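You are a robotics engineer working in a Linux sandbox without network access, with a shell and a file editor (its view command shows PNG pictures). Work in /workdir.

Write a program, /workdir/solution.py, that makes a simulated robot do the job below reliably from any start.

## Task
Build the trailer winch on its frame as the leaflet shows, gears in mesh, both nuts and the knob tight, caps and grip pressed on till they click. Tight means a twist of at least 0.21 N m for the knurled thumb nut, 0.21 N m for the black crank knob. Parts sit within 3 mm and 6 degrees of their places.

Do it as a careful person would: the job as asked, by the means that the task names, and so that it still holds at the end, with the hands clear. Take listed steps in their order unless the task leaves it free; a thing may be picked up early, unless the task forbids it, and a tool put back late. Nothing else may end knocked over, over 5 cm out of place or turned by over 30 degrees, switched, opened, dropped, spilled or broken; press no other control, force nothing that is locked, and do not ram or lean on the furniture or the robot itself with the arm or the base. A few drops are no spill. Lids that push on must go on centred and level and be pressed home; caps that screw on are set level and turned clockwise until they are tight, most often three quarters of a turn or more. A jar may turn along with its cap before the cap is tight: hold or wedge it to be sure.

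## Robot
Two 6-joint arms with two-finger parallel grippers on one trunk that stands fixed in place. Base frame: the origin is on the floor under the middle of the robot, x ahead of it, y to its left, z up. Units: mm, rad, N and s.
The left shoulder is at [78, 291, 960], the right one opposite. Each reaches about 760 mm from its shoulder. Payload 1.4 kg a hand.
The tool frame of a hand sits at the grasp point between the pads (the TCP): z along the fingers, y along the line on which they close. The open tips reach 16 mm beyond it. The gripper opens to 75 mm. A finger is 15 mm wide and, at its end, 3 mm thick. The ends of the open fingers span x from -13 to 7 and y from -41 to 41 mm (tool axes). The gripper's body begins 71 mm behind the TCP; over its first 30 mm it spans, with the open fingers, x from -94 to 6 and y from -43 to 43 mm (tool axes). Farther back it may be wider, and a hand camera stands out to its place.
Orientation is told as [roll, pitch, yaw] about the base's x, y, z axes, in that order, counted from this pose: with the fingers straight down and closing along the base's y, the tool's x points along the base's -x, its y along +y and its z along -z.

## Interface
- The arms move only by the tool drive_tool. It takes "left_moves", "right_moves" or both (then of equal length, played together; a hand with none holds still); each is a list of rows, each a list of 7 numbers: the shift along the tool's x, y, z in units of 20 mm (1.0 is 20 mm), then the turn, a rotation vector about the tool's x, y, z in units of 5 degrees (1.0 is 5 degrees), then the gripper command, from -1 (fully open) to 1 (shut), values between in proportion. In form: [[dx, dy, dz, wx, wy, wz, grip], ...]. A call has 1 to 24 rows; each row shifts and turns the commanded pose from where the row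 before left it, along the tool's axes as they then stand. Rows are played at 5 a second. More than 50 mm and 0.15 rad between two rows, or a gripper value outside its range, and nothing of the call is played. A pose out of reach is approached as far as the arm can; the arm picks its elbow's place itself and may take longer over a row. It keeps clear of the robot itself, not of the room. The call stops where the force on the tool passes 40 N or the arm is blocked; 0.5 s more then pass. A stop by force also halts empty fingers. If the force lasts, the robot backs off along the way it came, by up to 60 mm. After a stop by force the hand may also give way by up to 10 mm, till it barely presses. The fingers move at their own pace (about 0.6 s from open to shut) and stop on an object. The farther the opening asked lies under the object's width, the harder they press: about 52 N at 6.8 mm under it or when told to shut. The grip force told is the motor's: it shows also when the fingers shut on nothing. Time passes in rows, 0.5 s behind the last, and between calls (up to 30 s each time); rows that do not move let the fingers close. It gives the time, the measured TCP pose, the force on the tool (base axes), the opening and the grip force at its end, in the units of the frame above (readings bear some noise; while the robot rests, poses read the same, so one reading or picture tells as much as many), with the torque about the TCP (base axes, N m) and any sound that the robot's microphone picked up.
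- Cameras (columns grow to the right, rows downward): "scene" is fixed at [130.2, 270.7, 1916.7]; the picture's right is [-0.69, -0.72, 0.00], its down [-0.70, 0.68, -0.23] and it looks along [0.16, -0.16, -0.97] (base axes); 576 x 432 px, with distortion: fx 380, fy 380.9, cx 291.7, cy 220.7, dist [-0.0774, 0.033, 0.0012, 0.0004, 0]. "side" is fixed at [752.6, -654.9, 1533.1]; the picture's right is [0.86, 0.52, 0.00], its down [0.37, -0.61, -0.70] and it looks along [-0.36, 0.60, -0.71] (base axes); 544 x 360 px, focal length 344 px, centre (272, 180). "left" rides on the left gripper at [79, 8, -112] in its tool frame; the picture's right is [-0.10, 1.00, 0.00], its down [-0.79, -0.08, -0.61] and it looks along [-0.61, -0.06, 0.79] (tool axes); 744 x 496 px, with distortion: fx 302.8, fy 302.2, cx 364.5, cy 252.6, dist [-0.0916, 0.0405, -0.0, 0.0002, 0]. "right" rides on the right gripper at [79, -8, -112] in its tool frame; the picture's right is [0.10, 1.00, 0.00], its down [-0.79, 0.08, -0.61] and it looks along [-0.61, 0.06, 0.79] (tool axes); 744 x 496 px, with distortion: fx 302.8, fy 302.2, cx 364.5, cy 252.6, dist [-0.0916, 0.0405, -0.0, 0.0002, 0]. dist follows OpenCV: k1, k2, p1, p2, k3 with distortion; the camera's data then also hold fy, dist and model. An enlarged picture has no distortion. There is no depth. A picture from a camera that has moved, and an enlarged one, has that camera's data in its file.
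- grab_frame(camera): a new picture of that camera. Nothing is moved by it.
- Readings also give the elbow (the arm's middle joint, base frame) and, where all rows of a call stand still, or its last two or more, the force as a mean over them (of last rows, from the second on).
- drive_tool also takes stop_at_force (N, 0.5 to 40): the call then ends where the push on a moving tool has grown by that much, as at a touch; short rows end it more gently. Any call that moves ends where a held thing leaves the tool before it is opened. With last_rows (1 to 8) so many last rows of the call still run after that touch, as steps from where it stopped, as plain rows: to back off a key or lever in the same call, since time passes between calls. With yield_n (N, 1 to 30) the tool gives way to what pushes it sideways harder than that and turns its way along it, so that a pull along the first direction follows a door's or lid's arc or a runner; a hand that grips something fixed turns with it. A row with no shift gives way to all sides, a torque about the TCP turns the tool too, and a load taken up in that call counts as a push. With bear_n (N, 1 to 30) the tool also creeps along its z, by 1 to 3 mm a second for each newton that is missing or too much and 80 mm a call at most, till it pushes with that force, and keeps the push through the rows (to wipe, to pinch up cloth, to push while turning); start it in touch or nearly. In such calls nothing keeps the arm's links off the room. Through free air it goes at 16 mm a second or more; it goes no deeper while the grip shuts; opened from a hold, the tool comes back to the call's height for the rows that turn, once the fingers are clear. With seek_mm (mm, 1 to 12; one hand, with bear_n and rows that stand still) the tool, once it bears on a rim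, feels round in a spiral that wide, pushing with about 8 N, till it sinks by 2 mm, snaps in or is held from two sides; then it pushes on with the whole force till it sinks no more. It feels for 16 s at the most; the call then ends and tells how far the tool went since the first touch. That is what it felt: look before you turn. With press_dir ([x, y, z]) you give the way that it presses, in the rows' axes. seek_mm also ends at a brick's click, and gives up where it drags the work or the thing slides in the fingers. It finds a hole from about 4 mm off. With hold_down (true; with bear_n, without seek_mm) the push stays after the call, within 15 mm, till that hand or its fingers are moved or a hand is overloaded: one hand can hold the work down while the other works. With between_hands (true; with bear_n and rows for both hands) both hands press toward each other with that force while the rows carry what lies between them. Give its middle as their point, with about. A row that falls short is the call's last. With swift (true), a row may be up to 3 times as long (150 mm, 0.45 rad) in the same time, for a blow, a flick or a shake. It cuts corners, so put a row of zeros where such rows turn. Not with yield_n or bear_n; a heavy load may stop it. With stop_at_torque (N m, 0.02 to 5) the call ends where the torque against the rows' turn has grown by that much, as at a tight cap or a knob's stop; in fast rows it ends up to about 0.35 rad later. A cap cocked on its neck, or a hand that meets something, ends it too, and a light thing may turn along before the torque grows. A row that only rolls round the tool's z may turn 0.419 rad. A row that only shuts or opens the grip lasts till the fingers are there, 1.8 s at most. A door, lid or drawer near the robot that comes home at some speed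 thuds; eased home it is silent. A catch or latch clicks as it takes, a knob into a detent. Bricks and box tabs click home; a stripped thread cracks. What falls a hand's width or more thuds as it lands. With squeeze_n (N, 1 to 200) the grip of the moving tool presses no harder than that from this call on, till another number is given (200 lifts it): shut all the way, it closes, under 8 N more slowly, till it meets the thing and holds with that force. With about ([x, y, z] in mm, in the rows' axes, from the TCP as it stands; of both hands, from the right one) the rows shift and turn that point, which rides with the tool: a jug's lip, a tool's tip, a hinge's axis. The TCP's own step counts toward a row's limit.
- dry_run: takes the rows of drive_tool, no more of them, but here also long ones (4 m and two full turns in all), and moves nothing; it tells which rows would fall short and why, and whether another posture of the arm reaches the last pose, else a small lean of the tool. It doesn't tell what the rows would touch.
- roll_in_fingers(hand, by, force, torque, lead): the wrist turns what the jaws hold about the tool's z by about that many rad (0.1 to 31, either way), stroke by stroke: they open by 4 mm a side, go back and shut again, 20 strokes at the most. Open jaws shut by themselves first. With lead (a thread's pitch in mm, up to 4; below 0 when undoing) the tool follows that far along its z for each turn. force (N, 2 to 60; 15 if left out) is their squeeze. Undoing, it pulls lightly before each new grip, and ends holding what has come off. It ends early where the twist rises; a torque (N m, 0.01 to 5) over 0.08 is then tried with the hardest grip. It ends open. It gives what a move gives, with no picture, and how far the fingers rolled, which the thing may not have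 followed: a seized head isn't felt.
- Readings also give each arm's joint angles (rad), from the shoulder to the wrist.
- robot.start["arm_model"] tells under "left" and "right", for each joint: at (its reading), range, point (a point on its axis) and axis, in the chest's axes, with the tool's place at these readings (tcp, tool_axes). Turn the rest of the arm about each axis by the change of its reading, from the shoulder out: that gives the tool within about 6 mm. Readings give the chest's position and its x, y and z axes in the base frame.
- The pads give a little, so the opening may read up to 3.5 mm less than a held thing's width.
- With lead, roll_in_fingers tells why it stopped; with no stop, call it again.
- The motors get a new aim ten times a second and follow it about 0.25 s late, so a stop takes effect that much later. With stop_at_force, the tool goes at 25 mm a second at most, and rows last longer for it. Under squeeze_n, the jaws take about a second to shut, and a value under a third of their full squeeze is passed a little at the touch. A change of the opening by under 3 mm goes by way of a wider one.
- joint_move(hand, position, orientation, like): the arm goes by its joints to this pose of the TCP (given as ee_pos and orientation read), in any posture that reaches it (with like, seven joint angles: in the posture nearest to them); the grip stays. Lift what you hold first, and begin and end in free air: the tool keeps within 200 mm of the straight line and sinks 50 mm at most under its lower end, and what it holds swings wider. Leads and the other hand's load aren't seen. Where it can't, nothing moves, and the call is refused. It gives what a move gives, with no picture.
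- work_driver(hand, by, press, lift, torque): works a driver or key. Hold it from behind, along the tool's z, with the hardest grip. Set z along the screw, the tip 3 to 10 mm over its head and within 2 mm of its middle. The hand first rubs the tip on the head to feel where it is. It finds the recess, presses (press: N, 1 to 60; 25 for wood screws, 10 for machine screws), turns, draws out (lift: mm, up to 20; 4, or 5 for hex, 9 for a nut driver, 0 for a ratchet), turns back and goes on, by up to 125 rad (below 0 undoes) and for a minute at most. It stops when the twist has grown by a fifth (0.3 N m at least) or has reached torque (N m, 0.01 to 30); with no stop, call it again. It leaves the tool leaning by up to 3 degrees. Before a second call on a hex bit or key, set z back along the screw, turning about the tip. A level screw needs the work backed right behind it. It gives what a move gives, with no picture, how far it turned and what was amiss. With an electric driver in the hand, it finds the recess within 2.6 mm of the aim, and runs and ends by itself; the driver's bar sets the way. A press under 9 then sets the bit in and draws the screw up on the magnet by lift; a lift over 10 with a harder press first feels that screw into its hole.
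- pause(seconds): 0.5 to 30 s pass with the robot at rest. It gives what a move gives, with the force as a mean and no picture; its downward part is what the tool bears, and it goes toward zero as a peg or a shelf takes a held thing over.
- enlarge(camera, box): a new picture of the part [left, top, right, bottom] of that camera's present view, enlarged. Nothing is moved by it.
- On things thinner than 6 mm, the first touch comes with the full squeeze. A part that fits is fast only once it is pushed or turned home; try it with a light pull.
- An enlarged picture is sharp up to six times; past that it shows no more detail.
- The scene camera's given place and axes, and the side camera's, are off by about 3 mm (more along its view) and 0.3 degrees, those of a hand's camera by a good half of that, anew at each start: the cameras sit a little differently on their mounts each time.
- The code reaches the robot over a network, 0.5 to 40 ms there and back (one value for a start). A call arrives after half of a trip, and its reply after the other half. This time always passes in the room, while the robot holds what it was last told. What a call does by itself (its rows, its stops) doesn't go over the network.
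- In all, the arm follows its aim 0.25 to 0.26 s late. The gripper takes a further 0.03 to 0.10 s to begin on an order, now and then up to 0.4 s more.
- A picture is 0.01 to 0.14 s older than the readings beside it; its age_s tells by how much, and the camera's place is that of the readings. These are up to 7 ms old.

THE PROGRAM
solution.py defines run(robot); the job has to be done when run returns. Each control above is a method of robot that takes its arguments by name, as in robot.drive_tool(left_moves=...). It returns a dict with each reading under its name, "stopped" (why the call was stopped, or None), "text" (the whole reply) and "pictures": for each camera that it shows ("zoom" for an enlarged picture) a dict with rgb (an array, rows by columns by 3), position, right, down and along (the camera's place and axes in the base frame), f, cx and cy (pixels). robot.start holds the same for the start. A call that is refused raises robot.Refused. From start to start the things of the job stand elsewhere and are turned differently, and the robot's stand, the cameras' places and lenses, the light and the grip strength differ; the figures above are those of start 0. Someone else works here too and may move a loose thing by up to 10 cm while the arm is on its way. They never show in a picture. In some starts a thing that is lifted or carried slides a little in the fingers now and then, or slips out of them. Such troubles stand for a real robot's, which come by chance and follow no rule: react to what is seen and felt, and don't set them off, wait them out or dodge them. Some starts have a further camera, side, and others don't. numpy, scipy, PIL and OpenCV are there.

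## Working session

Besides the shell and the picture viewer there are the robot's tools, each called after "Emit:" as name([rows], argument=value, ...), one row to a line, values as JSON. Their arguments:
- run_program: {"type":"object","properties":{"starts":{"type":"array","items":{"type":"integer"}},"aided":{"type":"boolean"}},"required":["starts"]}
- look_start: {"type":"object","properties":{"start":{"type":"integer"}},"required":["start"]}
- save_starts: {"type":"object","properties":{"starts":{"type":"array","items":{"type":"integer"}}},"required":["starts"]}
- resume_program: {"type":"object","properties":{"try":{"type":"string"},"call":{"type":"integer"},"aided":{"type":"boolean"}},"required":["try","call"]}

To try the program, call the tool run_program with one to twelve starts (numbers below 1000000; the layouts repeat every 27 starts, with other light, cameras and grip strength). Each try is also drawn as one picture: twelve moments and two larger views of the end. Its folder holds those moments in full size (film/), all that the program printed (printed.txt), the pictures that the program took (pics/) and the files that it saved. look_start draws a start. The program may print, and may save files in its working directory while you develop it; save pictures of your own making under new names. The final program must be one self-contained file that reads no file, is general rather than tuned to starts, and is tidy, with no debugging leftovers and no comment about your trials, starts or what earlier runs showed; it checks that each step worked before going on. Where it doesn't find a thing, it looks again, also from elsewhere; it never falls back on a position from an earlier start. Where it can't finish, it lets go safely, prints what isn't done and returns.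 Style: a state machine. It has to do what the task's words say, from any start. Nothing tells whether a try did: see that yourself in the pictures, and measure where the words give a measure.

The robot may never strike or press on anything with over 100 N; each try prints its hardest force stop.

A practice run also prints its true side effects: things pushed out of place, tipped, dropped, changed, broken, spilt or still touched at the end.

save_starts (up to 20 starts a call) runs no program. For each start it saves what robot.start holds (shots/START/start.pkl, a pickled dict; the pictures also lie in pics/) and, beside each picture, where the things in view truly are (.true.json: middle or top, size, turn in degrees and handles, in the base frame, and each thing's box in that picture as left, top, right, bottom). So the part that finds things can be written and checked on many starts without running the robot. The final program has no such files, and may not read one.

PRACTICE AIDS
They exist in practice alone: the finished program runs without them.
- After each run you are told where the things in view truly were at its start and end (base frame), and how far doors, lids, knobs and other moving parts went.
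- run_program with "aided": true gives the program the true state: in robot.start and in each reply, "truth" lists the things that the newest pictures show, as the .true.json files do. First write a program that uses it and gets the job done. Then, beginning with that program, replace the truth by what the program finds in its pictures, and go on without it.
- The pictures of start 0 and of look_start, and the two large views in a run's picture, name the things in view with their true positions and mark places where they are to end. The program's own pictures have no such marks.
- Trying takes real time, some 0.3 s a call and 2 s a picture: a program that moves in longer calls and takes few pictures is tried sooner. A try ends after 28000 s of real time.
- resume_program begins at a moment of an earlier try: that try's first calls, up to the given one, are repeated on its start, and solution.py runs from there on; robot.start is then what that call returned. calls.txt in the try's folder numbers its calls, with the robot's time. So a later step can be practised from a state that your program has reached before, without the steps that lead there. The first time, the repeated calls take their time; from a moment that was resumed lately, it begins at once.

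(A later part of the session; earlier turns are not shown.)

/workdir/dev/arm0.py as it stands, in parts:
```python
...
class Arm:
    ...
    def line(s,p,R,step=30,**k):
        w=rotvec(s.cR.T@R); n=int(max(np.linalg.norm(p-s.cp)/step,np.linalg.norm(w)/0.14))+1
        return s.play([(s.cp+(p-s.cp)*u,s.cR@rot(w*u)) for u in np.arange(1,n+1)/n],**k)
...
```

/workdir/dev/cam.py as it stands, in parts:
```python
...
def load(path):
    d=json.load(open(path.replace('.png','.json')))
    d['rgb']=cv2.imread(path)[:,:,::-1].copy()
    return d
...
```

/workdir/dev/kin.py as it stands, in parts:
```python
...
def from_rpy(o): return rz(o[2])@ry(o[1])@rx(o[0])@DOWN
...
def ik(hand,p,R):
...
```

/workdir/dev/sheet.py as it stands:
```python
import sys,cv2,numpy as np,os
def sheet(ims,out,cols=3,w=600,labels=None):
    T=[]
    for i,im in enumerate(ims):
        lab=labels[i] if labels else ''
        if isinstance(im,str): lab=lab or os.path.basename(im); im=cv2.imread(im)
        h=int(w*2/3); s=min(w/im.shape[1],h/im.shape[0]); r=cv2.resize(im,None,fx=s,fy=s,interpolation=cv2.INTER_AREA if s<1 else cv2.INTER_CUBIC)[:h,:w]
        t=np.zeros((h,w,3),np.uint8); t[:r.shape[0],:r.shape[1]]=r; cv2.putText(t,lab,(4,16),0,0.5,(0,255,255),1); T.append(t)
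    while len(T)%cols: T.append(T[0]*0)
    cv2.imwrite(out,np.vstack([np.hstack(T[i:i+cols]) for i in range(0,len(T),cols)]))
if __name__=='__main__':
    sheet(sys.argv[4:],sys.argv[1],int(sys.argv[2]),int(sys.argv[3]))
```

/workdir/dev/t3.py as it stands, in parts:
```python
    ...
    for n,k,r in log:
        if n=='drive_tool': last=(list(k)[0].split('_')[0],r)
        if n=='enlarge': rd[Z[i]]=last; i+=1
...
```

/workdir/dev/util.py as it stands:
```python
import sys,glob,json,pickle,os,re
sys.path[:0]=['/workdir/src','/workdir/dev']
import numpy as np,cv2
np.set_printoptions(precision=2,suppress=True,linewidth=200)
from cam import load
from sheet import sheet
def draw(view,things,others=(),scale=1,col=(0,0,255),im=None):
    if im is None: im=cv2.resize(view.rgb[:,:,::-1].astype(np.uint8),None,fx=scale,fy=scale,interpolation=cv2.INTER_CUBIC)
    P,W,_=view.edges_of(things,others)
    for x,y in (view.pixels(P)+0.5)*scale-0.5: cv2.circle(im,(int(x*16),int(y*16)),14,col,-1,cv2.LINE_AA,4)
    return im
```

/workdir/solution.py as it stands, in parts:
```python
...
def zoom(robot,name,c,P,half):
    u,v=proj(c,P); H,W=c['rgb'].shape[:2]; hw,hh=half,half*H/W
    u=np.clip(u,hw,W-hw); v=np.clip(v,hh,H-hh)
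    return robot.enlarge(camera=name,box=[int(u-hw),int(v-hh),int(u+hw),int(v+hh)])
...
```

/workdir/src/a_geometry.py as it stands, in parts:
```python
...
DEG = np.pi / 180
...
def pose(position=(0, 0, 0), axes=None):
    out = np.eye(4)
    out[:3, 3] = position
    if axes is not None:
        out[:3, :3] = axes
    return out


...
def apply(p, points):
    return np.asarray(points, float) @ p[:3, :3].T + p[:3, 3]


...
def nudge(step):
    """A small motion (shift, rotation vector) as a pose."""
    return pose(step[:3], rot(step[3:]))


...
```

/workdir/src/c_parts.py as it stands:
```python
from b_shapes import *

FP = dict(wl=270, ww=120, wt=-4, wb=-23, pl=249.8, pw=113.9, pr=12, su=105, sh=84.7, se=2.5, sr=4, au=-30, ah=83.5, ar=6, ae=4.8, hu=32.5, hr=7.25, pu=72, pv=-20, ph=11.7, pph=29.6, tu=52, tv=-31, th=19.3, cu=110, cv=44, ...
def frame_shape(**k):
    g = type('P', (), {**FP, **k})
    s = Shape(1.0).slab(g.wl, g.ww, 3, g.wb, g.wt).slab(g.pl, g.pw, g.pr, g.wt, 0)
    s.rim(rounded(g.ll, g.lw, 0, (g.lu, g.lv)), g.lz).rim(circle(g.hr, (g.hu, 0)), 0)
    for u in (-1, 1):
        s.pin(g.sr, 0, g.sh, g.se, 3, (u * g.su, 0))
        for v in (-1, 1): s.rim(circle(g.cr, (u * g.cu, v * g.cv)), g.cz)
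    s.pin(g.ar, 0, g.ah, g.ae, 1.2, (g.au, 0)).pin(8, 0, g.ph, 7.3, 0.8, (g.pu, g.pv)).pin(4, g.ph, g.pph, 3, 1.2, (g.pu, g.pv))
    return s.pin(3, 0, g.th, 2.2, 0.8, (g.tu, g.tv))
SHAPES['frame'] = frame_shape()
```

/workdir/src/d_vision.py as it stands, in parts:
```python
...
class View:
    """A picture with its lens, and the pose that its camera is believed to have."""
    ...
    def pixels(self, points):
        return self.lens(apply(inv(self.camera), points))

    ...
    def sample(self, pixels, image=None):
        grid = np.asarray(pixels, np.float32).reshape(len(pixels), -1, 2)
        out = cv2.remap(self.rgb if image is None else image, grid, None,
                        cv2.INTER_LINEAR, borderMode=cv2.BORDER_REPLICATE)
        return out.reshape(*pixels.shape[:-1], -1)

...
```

```bash
cd /workdir && cat runs/010_start2/out.txt; sed -n 8,14p runs/010_start1/out.txt; ls runs/010_start2/pics | grep png | tr '\n' ' '; P=runs/010_start2/pics; F=($(ls $P/*zoom.png)); python3 dev/sheet.py view/f1.png 3 600 ${F[@]:0:6};  python3 dev/sheet.py view/f2.png 3 640 ${F[8]} ${F[9]} ${F[11]} ${F[13]} ${F[14]} ${F[15]} ${F[16]} ${F[17]} ${F[12]}
```

```text
dither [-0.5 -0.7 -2.9] [ 0.7 -0.4 -1.6] [ 0.1  0.5 -0.2] [ 0.8 -0.5  0.8] [-0.4  0.6 -0.5]
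dither [-0.5 -0.3  0.7] [-0.   0.2  0.7] [-0.  -0.   0.3] [ 0.9  0.1 -0. ] [-1.6 -0.4 -1.7]
dither [-0.3  0.6 -0.6] [-0.4 -0.6  0. ] [-0.4 -0.  -0.5] [ 1.2 -0.   0.7] [-0.  -0.   0.2]
dither [-1.4 -0.2  0.3] [0.8 0.5 0.3] [-1.5 -0.2 -0.5] [-0.2 -0.6 -0. ] [1.6 0.5 0.7]
dither [ 1.5  0.6 -0.2] [ 0.2 -0.4 -0.6] [-0.5  0.   0.2] [ 0.6 -0.4  0.8] [-0.1  0.3  0.3]
dither [ 0.1 -0.3  0.1] [-0.1  0.8 -0.3] [-0.4  0.5  0.2] [-0.8 -0.2 -0.1] [0.9 0.  0.2]
dither [ 0.3 -0.2  0.3] [0.3 0.2 0.2] [ 1.1  0.6 -0.5] [-0.2  0.1 -0.2] [-1.4  0.6 -0.8]
step [-0.7 -0.  -2.5] [-0.6 -0.  -2.6] [-0.2 -0.  -2.4] [-0.2 -0.  -2.4] [-0.2 -0.  -2.4]
step [ 0.4  0.4 -1.6] [ 0.4  0.1 -1.7] [ 0.2  0.3 -1.8] [ 0.1 -0.  -1.8] [ 0.1 -0.  -1.8]
step [-0.5  0.3 -3.5] [-0.3  0.7 -3.7] [ 0.8  0.4 -3.5] [ 0.   1.2 -4.6] [ 0.4  0.2 -4.2]
step [-0.6 -0.3 -2.7] [-0.5  0.1 -2.7] [-0.1 -0.2 -2.5] [-0.1 -0.1 -2.5] [-0.1  0.  -2.6]
step [ 0.8 -0.3 -1.4] [ 0.2 -1.2 -1.7] [ 0.4 -0.1 -2.1] [ 0.2 -0.1 -2.1] [ 0.2 -0.1 -2.3]
step [-1.1  0.4 -4.5] [-0.2  0.2 -4.2] [-0.3 -0.2 -4. ] [-0.1  0.3 -4.1] [-0.2  0.2 -4.1]
step [-0.8  0.3 -3.2] [-0.4 -0.2 -3. ] [ 0.1 -0.3 -2.8] [ 0.  -0.4 -2.8] [ 0.1 -0.  -2.9]
step [-1.5 -1.3 -3.2] [-0.1 -1.5 -2.7] [-0.1 -0.9 -2.9] [-0.1 -0.9 -3. ] [ 0.2 -0.3 -2.8]
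step [ 1.5 -2.5 -2.1] [-0.8 -0.9 -3.4] [ 1.2 -0.8 -2.6] [-0.3 -0.1 -3.2] [ 0.3 -0.8 -2.8]
step [-0.2 -1.6 -4.1] [ 0.7 -0.1 -4.5] [-0.5 -0.3 -5.6] [ 1.  -0.9 -5. ] [ 0.7 -1.2 -4.9]
step [-0.  -2.5 -2.5] [-1.  -1.7 -3.1] [ 0.4 -1.3 -2.9] [ 0.6 -0.8 -3.4] [ 0.3 -0.5 -4.2]
step [ 0.2 -1.3 -5.5] [-0.7 -1.3 -6.3] [ 1.3 -2.  -5.6] [-0.4 -0.4 -6.5] [ 1.5  0.1 -5.7]
step [ 0.6 -0.6 -2.9] [ 0.8 -0.3 -2.9] [ 0.1 -0.2 -3.4] [ 0.1 -0.2 -3.3] [ 0.1 -0.1 -3.3]
step [-0.5 -2.  -3.8] [ 0.2 -1.1 -3.9] [ 0.2 -1.  -3.9] [ 0.2 -0.7 -4.2] [ 0.5  0.3 -4.2]
000_left.png 000_right.png 000_scene.png 000_side.png 003_zoom.png 006_zoom.png 008_zoom.png 010_zoom.png 015_zoom.png 017_zoom.png 020_zoom.png 022_zoom.png 028_zoom.png 029_zoom.png 033_zoom.png 034_zoom.png 038_zoom.png 039_zoom.png 043_zoom.png 044_zoom.png 048_zoom.png 049_zoom.png 
```

View /workdir/view/f1.png

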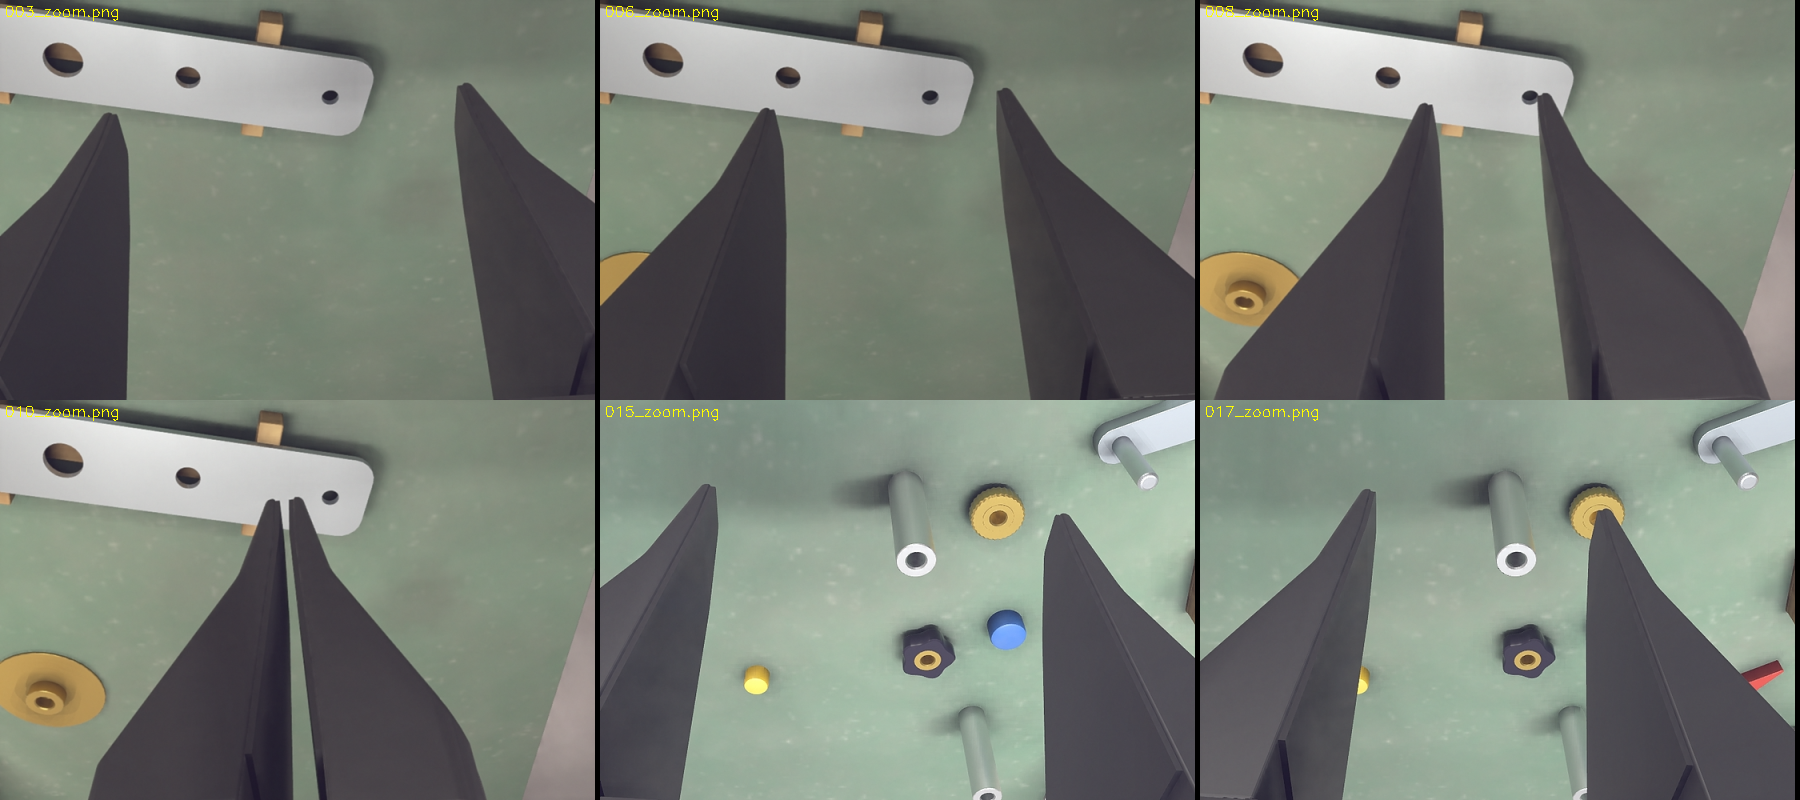

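View /workdir/view/f2.png

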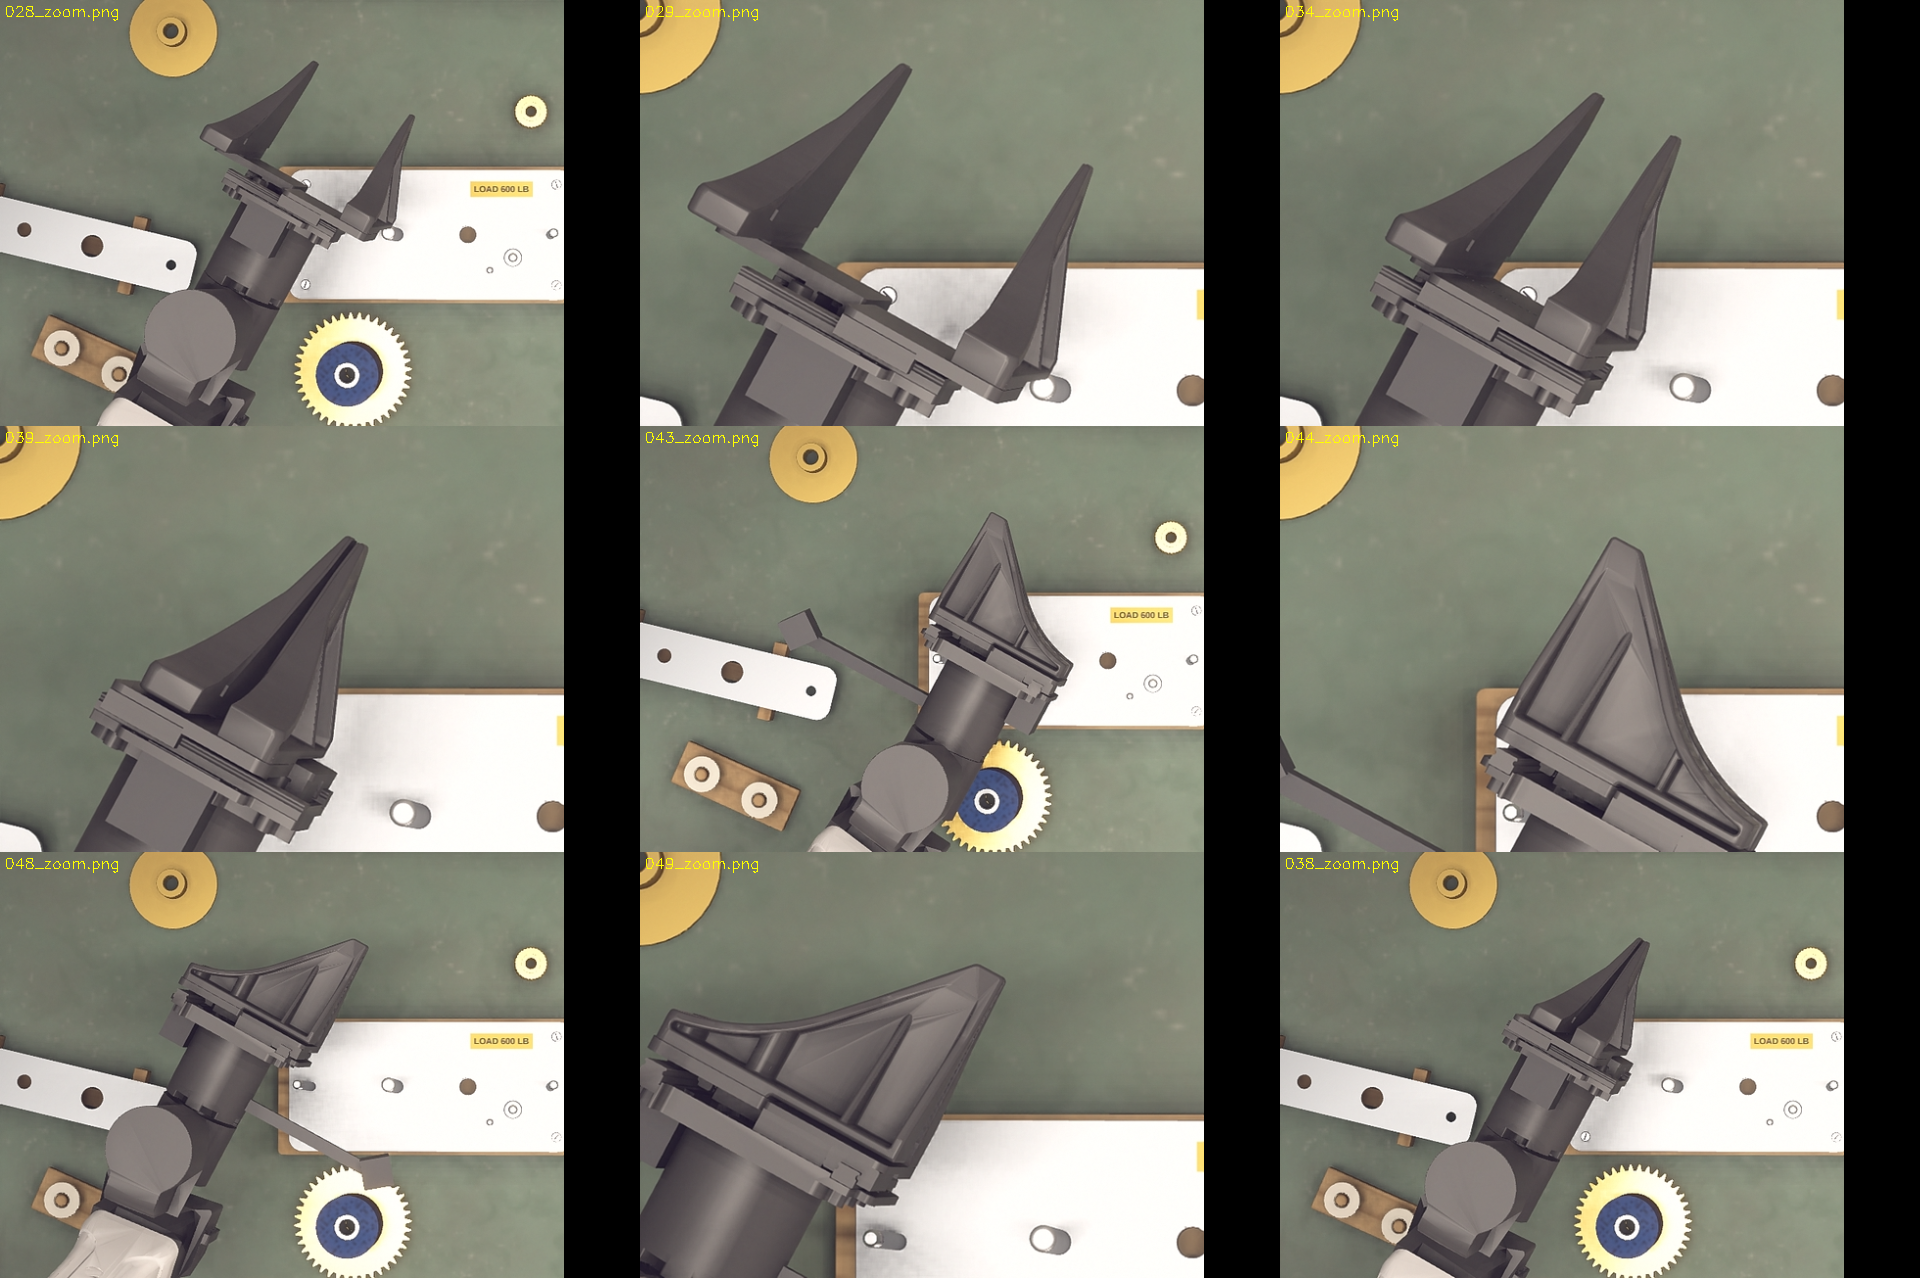

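```bash
cd /workdir && cat > dev/g1.py <<'E'
from util import *
from d_vision import *
import kin
out=[]
for s,idx in ((2,(8,14,16)),):
    log=pickle.load(open(f'runs/010_start{s}/log.pkl','rb')); Z=[l for l in log if l[0]=='enlarge']; F=sorted(glob.glob(f'runs/010_start{s}/pics/*zoom.png'))
    print([l[2].get('left_grip_width') for l in Z]); print(Z[0][2].keys())
    for i in idx:
        k=[j for j,l in enumerate(log) if l is Z[i]][0]; r=log[k-1][2]
        T=pose(r['left_ee_pos'],kin.from_rpy(r['left_orientation'])); v=View(load(F[i])); S=3
        a,z=np.meshgrid(np.arange(-115,115,1/S),np.arange(40,-230,-1/S))
        P=np.stack([a*(i!=8),a*(i==8),z],-1)+(i==8)*np.array([-30,0,0])
        im=v.sample(v.pixels(apply(T,P)))[:,:,::-1].astype(np.uint8).copy()
        for g in range(-100,101,20): x=int((g+115)*S); cv2.line(im,(x,0),(x,9999),(255,255,0),1); cv2.putText(im,str(g),(x,12),0,.4,(0,0,255))
        for g in range(-220,40,20): y=int((40-g)*S); cv2.line(im,(0,y),(9999,y),(255,255,0),1); cv2.putText(im,str(g),(0,y),0,.4,(0,0,255))
        out.append(im)
cv2.imwrite('view/g1.png',np.hstack(out))
E
cd dev && cd .. && python3 dev/g1.py
```

```text
[None, None, None, None, None, None, None, None, None, None, None, None, None, None, None, None, None, None]
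dict_keys(['stopped', 'text', '2.80 times; it has an f, cx and cy of its own'])
```

View /workdir/view/g1.png

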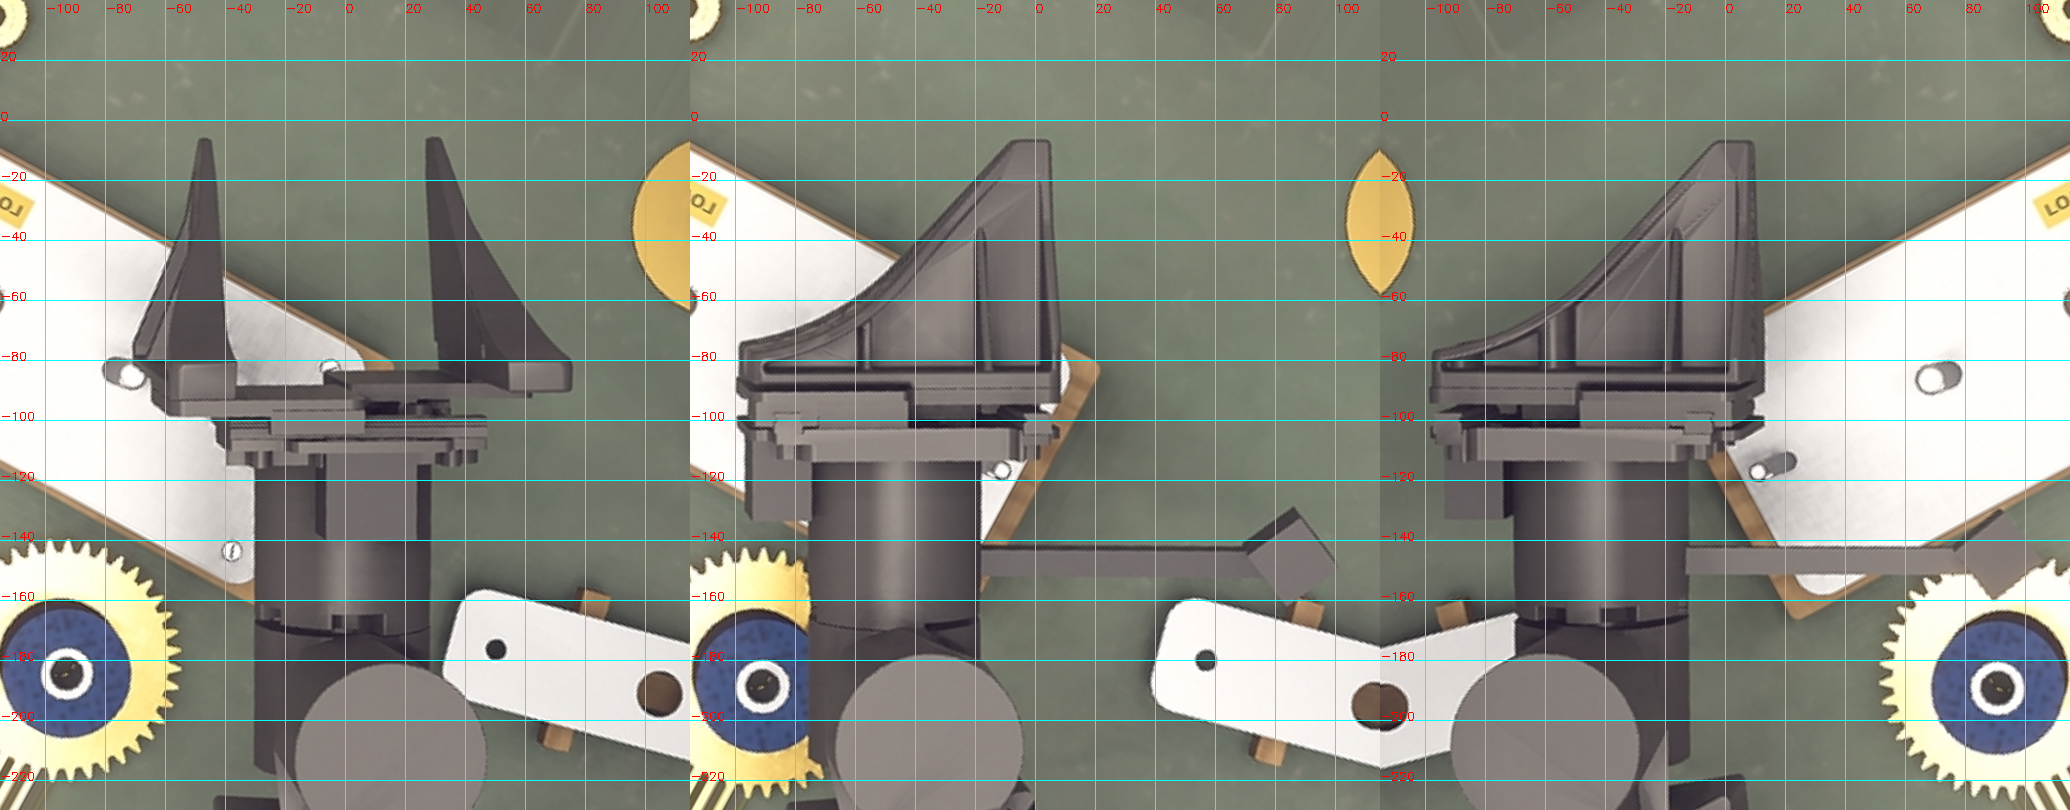

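```bash
cd /workdir
cat > dev/t5.py <<'E'
from util import *
import kin
from a_geometry import *
def replay(path):
    log=pickle.load(open(path+'/log.pkl','rb')); s=int(path.split('start')[-1]); st=pickle.load(open(f'shots/{s}/start.pkl','rb'))
    C={h:pose(st[h+'_ee_pos'],kin.from_rpy(st[h+'_orientation'])) for h in kin.SIDE}; out={h:[] for h in C}
    for n,k,r in log:
        if n!='drive_tool': continue
        for h in C:
            if h+'_moves' in k:
                Q=[]
                for row in k[h+'_moves']:
                    C[h]=C[h]@nudge(np.array(row[:6])*[20,20,20,5*DEG,5*DEG,5*DEG]); Q.append(kin.ik(h,C[h][:3,3],C[h][:3,:3]))
                out[h].append((Q,kin.ik(h,np.array(r[h+'_ee_pos']),kin.from_rpy(r[h+'_orientation'])),r))
    return out
if __name__=='__main__':
  o=replay('runs/008_start1')['left']
  for a,b in list(zip(o,o[1:]))[:34]: print(len(b[0]),(b[1]).round(2),np.rint((b[1]-a[1])*1000).astype(int),((b[0][-1]-b[1])*1000).round(1))
E
python3 dev/t5.py
```

```text
11 [ 0.    0.05  1.69  1.4  -0.01 -0.01] [-1488   -14    11    -6   -14    -1] [-3.4  3.7 -7.  -1.3  6.9  8.6]
9 [-0.43  0.59  1.32  1.05  0.1  -0.75] [-431  543 -372 -349  104 -746] [-3.   7.8 -5.5 -6.4 11.7 -6. ]
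11 [-0.43  0.6   1.31  1.04  0.11 -0.76] [  1  15   0 -10  10  -7] [-3.6 -7.6 -5.   3.8  1.9  0.5]
11 [-0.5   0.79  0.89  1.   -0.3   0.57] [ -77  190 -420  -40 -408 1336] [-6.5  7.1  4.   5.2 -8.1  7. ]
11 [-0.51  0.81  0.9   1.01 -0.31  0.58] [-5 12  9  7 -6  7] [-1.5 -4.9 -5.1 -1.9 -1.7  0.3]
6 [-0.55  0.75  1.05  1.25 -0.01  0.06] [ -41  -59  147  243  293 -520] [ -2.3 -13.8  -8.2  18.5   9.6  -8.3]
11 [-0.55  0.74  1.05  1.27 -0.01  0.05] [ -4 -12  -4  16   8  -9] [ 1.2 -1.7 -3.7  2.5  1.7  1.2]
15 [-0.83  0.45  1.45  0.93 -0.05  1.73] [-278 -286  407 -342  -47 1678] [ -3.7 -22.7  11.9 -10.6 -14.5   3.5]
11 [-0.83  0.44  1.46  0.92 -0.07  1.73] [ -2 -12  10 -11 -14   4] [ -2.2 -10.2   1.5   0.1  -0.1  -0.6]
16 [-0.79  0.87  0.72  1.13  0.14 -0.33] [   46   434  -746   213   212 -2066] [ 3.8  9.4 -0.6 10.1  5.7 -4. ]
11 [-0.78  0.88  0.73  1.13  0.15 -0.34] [ 4  9  8  5  6 -3] [ 0.2  0.4 -8.1  5.3 -0.4 -1.4]
6 [-0.66  0.32  1.67  0.78 -0.23  0.55] [ 128 -557  942 -351 -385  884] [  5.1 -15.5   1.7   3.7 -14.6   6.7]
11 [-0.65  0.31  1.68  0.79 -0.24  0.56] [  5 -11   9   3 -11   7] [ 0.2 -4.3 -7.2  0.9 -4.  -0.6]
4 [-0.75  0.82  0.75  1.19  0.02  0.73] [ -94  513 -923  402  264  178] [ -8.4  34.6 -51.4  35.1   8.2   2.6]
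11 [-0.75  0.86  0.72  1.22  0.03  0.74] [ -6  39 -37  30   8   3] [ -2.3  -4.3 -14.3   5.3  -0.2  -0.4]
10 [-0.57  0.54  1.27  1.21  0.05 -0.32] [  184  -323   553    -3    23 -1058] [  1.4 -12.9  -2.6   4.7  -6.5 -10.4]
11 [-0.56  0.53  1.27  1.22  0.04 -0.33] [  4  -9   4   2  -7 -10] [-2.4 -3.7 -6.8  3.1  0.5 -0.4]
6 [-0.92  0.48  1.39  0.75  0.28 -0.43] [-357  -50  111 -469  234 -103] [-7.7 -9.1 -4.2 -6.1 15.7 -9.5]
11 [-0.92  0.47  1.39  0.73  0.29 -0.44] [ -3  -7   2 -14  12  -7] [-4.6 -2.4 -6.6  7.6  3.2 -2.9]
5 [-0.84  0.48  1.42  0.66  0.15 -0.91] [  88    3   33  -71 -136 -469] [  4.7  15.7   6.5 -10.6 -12.2  -6.6]
11 [-0.83  0.49  1.43  0.64  0.14 -0.92] [  4  13  12 -17 -10  -7] [ 1.   2.4 -5.5  6.8 -2.2  0.4]
5 [-0.61  0.72  0.92  1.39  0.05 -0.53] [ 218  224 -509  747  -91  382] [ -1.2  17.4 -19.9  22.2   0.5   3.7]
11 [-0.62  0.73  0.91  1.41  0.05 -0.53] [  0  20 -10  18   2   3] [-1.  -2.4 -9.4  3.8 -1.1  0.5]
9 [-0.51  0.95  0.6   1.18 -0.27  0.58] [ 103  217 -310 -227 -322 1109] [  1.5  34.9 -69.5  49.3  -6.    5.5]
11 [-0.51  0.98  0.56  1.22 -0.27  0.58] [  2  30 -44  38  -4   4] [ -0.8   4.9 -25.5  11.6  -2.1   1.5]
10 [-0.28  0.51  1.42  0.74 -0.23 -0.53] [  229  -476   860  -478    41 -1107] [  3.9 -22.1  10.7  -8.2   6.3  -5.1]
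11 [-0.28  0.49  1.44  0.73 -0.22 -0.53] [  5 -15  16  -8   9  -6] [-1.4 -6.7 -5.3  0.1 -2.2  0.8]
5 [-0.72  0.26  1.77  0.69  0.13 -0.3 ] [-442 -228  336  -46  355  230] [  2.3 -17.4   9.5 -11.5   4.3  16.1]
11 [-0.71  0.25  1.79  0.68  0.14 -0.29] [  3 -12  15 -14   4  15] [-1.2 -4.9 -5.2  2.1  0.1  1.5]
5 [-0.5   0.84  0.71  1.19 -0.06  0.18] [  214   590 -1073   517  -199   470] [  6.2  27.3 -31.8  28.  -14.3   7.7]
11 [-0.49  0.86  0.7   1.21 -0.08  0.19] [  8  23 -14  15 -14   9] [ -1.4   4.7 -17.4  13.2  -0.5  -1.1]
4 [-0.68  0.89  0.76  1.03 -0.06 -0.03] [-185   26   63 -179   13 -225] [ -4.9  24.5 -18.5  -4.4   9.9  -2.9]
11 [-0.68  0.9   0.75  1.02 -0.05 -0.04] [-4 17 -9 -7 11 -4] [-1.   7.6 -9.9  2.7 -0.8  0.6]
6 [-0.47  0.6   1.18  1.05 -0.05  0.16] [ 211 -310  426   33   -1  194] [ 2.6 -9.3 -5.1 18.6 -0.1  5.5]
```

```bash
cd /workdir && F=($(ls runs/008_start1/pics/*zoom.png)); echo ${#F[@]}; python3 - <<'E'
import pickle,glob
for s in range(4):
    log=pickle.load(open(f'/workdir/runs/008_start{s}/log.pkl','rb')); print(''.join(l[1]['camera'][0] for l in log if l[0]=='enlarge'))
E
cat dev/t3.py; python3 dev/sheet.py view/p1.png 4 500 ${F[@]:40:16}
```

```text
79
ssssssssssssssssllllllllllllllllllllllllllllllllrrrrrrrrrrrrrrrrrrrrrrrrrrrrrrr
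ssssssssssssssssllllllllllllllllllllllllllllllrrrrrrrrrrrrrrrrrrrrrrrrrrrrrrrrr
ssssssssssssssssllllllllllllllllllllllllllllllrrrrrrrrrrrrrrrrrrrrrrrrrrrrrrrrr
ssssssssssssssssllllllllllllllllllllllllllllllrrrrrrrrrrrrrrrrrrrrrrrrrrrrrrrrr
from util import *
from d_vision import *
import kin
D=pickle.load(open('dev/t1.pkl','rb')); out={}
for s,(fp,L) in D.items():
    log=pickle.load(open(f'runs/008_start{s}/log.pkl','rb')); Z=sorted(glob.glob(f'runs/008_start{s}/pics/*zoom.png')); rd={}; i=0
    for n,k,r in log:
        if n=='drive_tool': last=(list(k)[0].split('_')[0],r)
        if n=='enlarge': rd[Z[i]]=last; i+=1
    fr=Thing('frame',raised(fp,1))
    for z,cam,sup in L:
        if sup<0.55: continue
        v=View(load(z),raised(cam,1))
        for _ in range(2):
            P,W,_=v.edges_of([fr]); f=align(v,P,W,fr.pose,[10,10,10,.05,.05,.05],reaches=(4,3,2,2)); v.camera=inv(f.motion)@v.camera
        h,r=rd[z]; T=pose(r[h+'_ee_pos'],kin.from_rpy(r[h+'_orientation']))
        out.setdefault((s,h),[]).append((T,v.told,v.camera,f.support,f.spread,fr.pose))
pickle.dump(out,open('dev/t3.pkl','wb'))
for k in [(2,'left'),(3,'right')]:
    print(k)
    for T,told,cam,sup,sp,_ in out[k][:16]:
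        Tt=cam@inv(told)@T
        print(kin.ik(k[1],T[:3,3],T[:3,:3]),Tt[:3,3]-T[:3,3],rotvec(inv(T)@Tt)/DEG,round(sup,2))
```

View /workdir/view/p1.png

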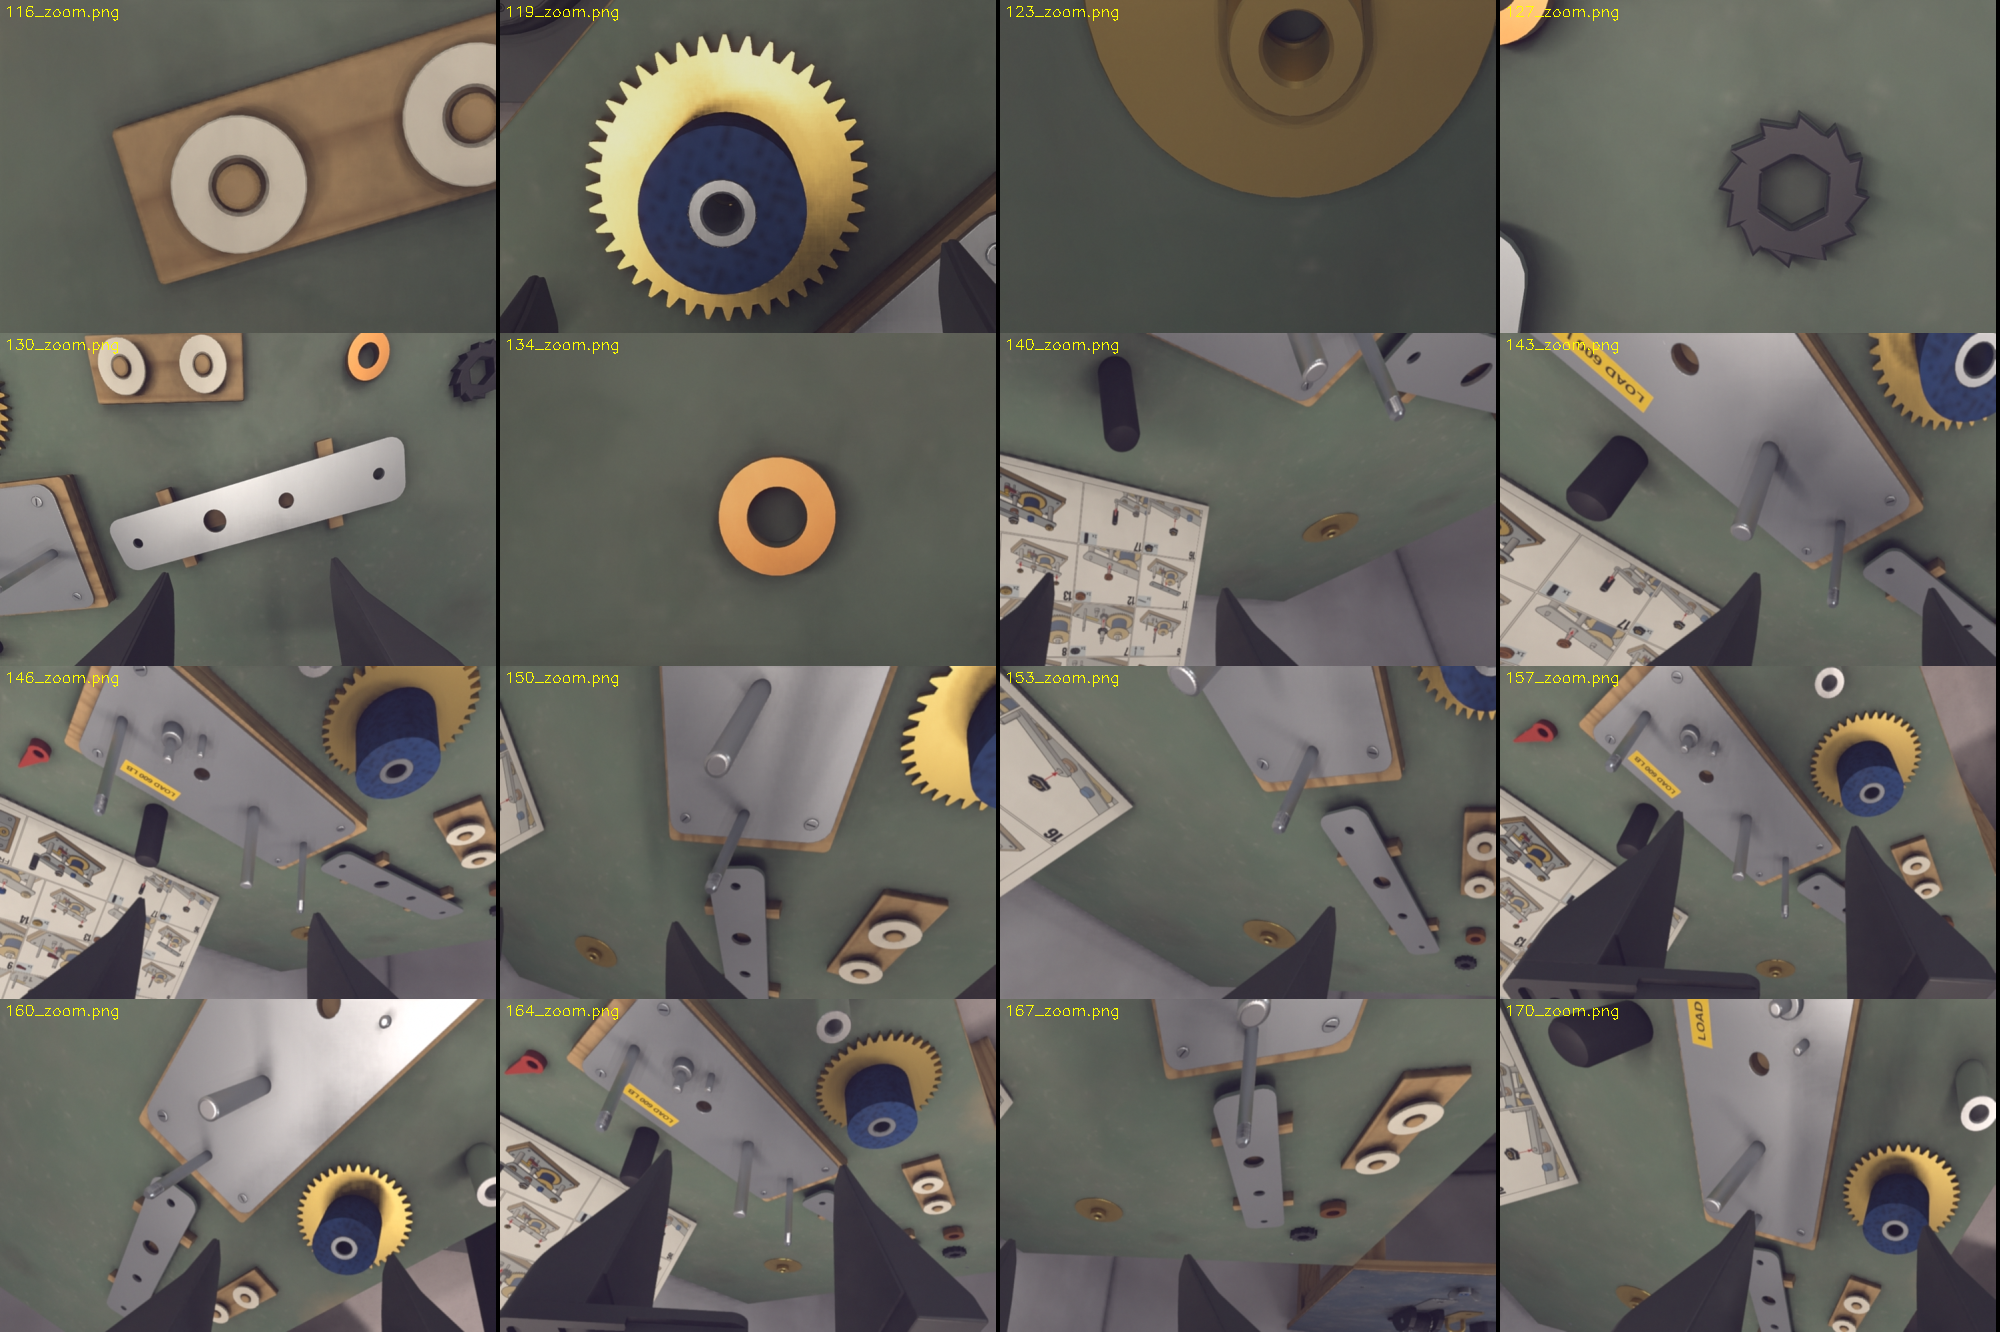

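```bash
cd /workdir && python3 dev/t4.py 2>&1 | sed -n 10,18p; ls shots/2 shots/2/pics; python3 -c "
import json; t=json.load(open('shots/2/pics/000_scene.true.json')); print(type(t)); 
for x in (t if isinstance(t,list) else t['things']): print(x['name'],x['centre'],x['size'],x.get('foot_top_z'))"
```

```text
grav
0 l 22 rms [0.3  0.49 0.42 0.58 0.4  0.35] off [ 0.04 -0.32  0.68 -0.38  0.52 -0.18] c [ 0.71 -2.48  5.63  3.12] m [-2.53  1.76 -3.12] b [-2.22 -0.07 -1.04]
0 r 23 rms [0.43 0.67 0.57 0.3  0.32 0.43] off [ 0.08 -1.27  0.34  3.44 -0.29 -1.65] c [ 1.62 -1.2   8.29 14.48] m [ 2.42  0.69 -1.24] b [12.94  2.95 -9.58]
1 l 25 rms [0.55 0.48 0.65 0.5  0.37 0.49] off [-0.15 -0.48 -1.54  3.25  0.27 -0.13] c [0.84 4.56 4.73 6.96] m [-1.12  1.33 -0.64] b [13.17 -1.03 -6.66]
1 r 13 rms [0.4  0.69 0.38 0.14 0.24 0.21] off [-0.04 -0.32  0.56 -4.83 -0.17 -5.84] c [ 1.24 -1.84 10.66 12.29] m [ 1.59 -0.7   0.  ] b [-18.96   3.74   2.03]
2 l 23 rms [0.34 0.36 0.58 0.37 0.36 0.2 ] off [ 0.02 -0.97 -0.13 -3.52  0.04 -1.8 ] c [1.15 0.06 6.2  7.33] m [-0.85 -0.13 -3.14] b [-21.52   6.28  -2.52]
2 r 22 rms [0.35 0.54 1.09 0.55 0.56 0.66] off [-0.57 -0.85  0.87  1.48  1.9   2.14] c [ 1.2  -2.31  9.13 23.27] m [ 0.22 -0.54 -3.01] b [-0.69  1.59 -6.34]
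3 l 25 rms [0.51 0.68 0.63 0.59 0.39 0.37] off [-0.72 -0.87  0.41  2.53  2.5   0.53] c [ 1.2  -2.48 12.67 -3.18] m [ 0.17 -0.63 -1.89] b [ 6.2  -3.67 -6.03]
3 r 18 rms [0.39 0.5  0.32 0.25 0.18 0.17] off [ 0.04 -0.41 -0.6  -4.94  0.09  2.6 ] c [ 0.79 -1.85  7.31 14.84] m [ 2.06  0.2  -2.35] b [-31.09  -5.36  -4.57]
shots/2:
pics
start.pkl

shots/2/pics:
000_left.json
000_left.png
000_left.true.json
000_right.json
000_right.png
000_right.true.json
000_scene.json
000_scene.png
000_scene.true.json
000_side.json
000_side.png
000_side.true.json
<class 'dict'>
nylon thrust washer [319.0, 336.0, 760.0] [30.0, 32.0, 3.0] [759.0, 762.0]
nylon thrust washer [297.0, 285.0, 760.0] [30.0, 32.0, 3.0] [759.0, 762.0]
geared strap drum [299.0, 80.0, 765.0] [105.0, 105.0, 51.0] [740.0, 791.0]
drum cheek [602.0, 244.0, 746.0] [78.0, 80.0, 12.0] [740.0, 752.0]
pinion shaft [488.0, -184.0, 809.0] [28.0, 30.0, 130.0] [744.0, 874.0]
ratchet ring [269.0, 429.0, 745.0] [36.0, 36.0, 10.0] [740.0, 750.0]
red pawl [576.0, -211.0, 745.0] [44.0, 18.0, 10.0] [740.0, 750.0]
spacer tube [429.0, -391.0, 775.0] [18.0, 19.0, 70.0] [740.0, 810.0]
spacer tube [615.0, -331.0, 775.0] [18.0, 19.0, 70.0] [740.0, 810.0]
upper side plate [417.0, 343.0, 756.0] [250.0, 48.0, 4.0] [754.0, 758.0]
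bronze bush [361.0, 545.0, 746.0] [27.0, 27.0, 13.0] [740.0, 753.0]
winch crank [376.0, -228.0, 765.0] [138.0, 27.0, 50.0] [740.0, 790.0]
knurled thumb nut [529.0, -78.0, 747.0] [29.0, 29.0, 14.0] [740.0, 754.0]
knurled thumb nut [441.0, -340.0, 747.0] [29.0, 29.0, 14.0] [740.0, 754.0]
black crank knob [546.0, -370.0, 748.0] [32.0, 32.0, 16.0] [740.0, 756.0]
yellow pawl cap [573.0, -481.0, 746.0] [16.0, 16.0, 12.0] [740.0, 752.0]
```

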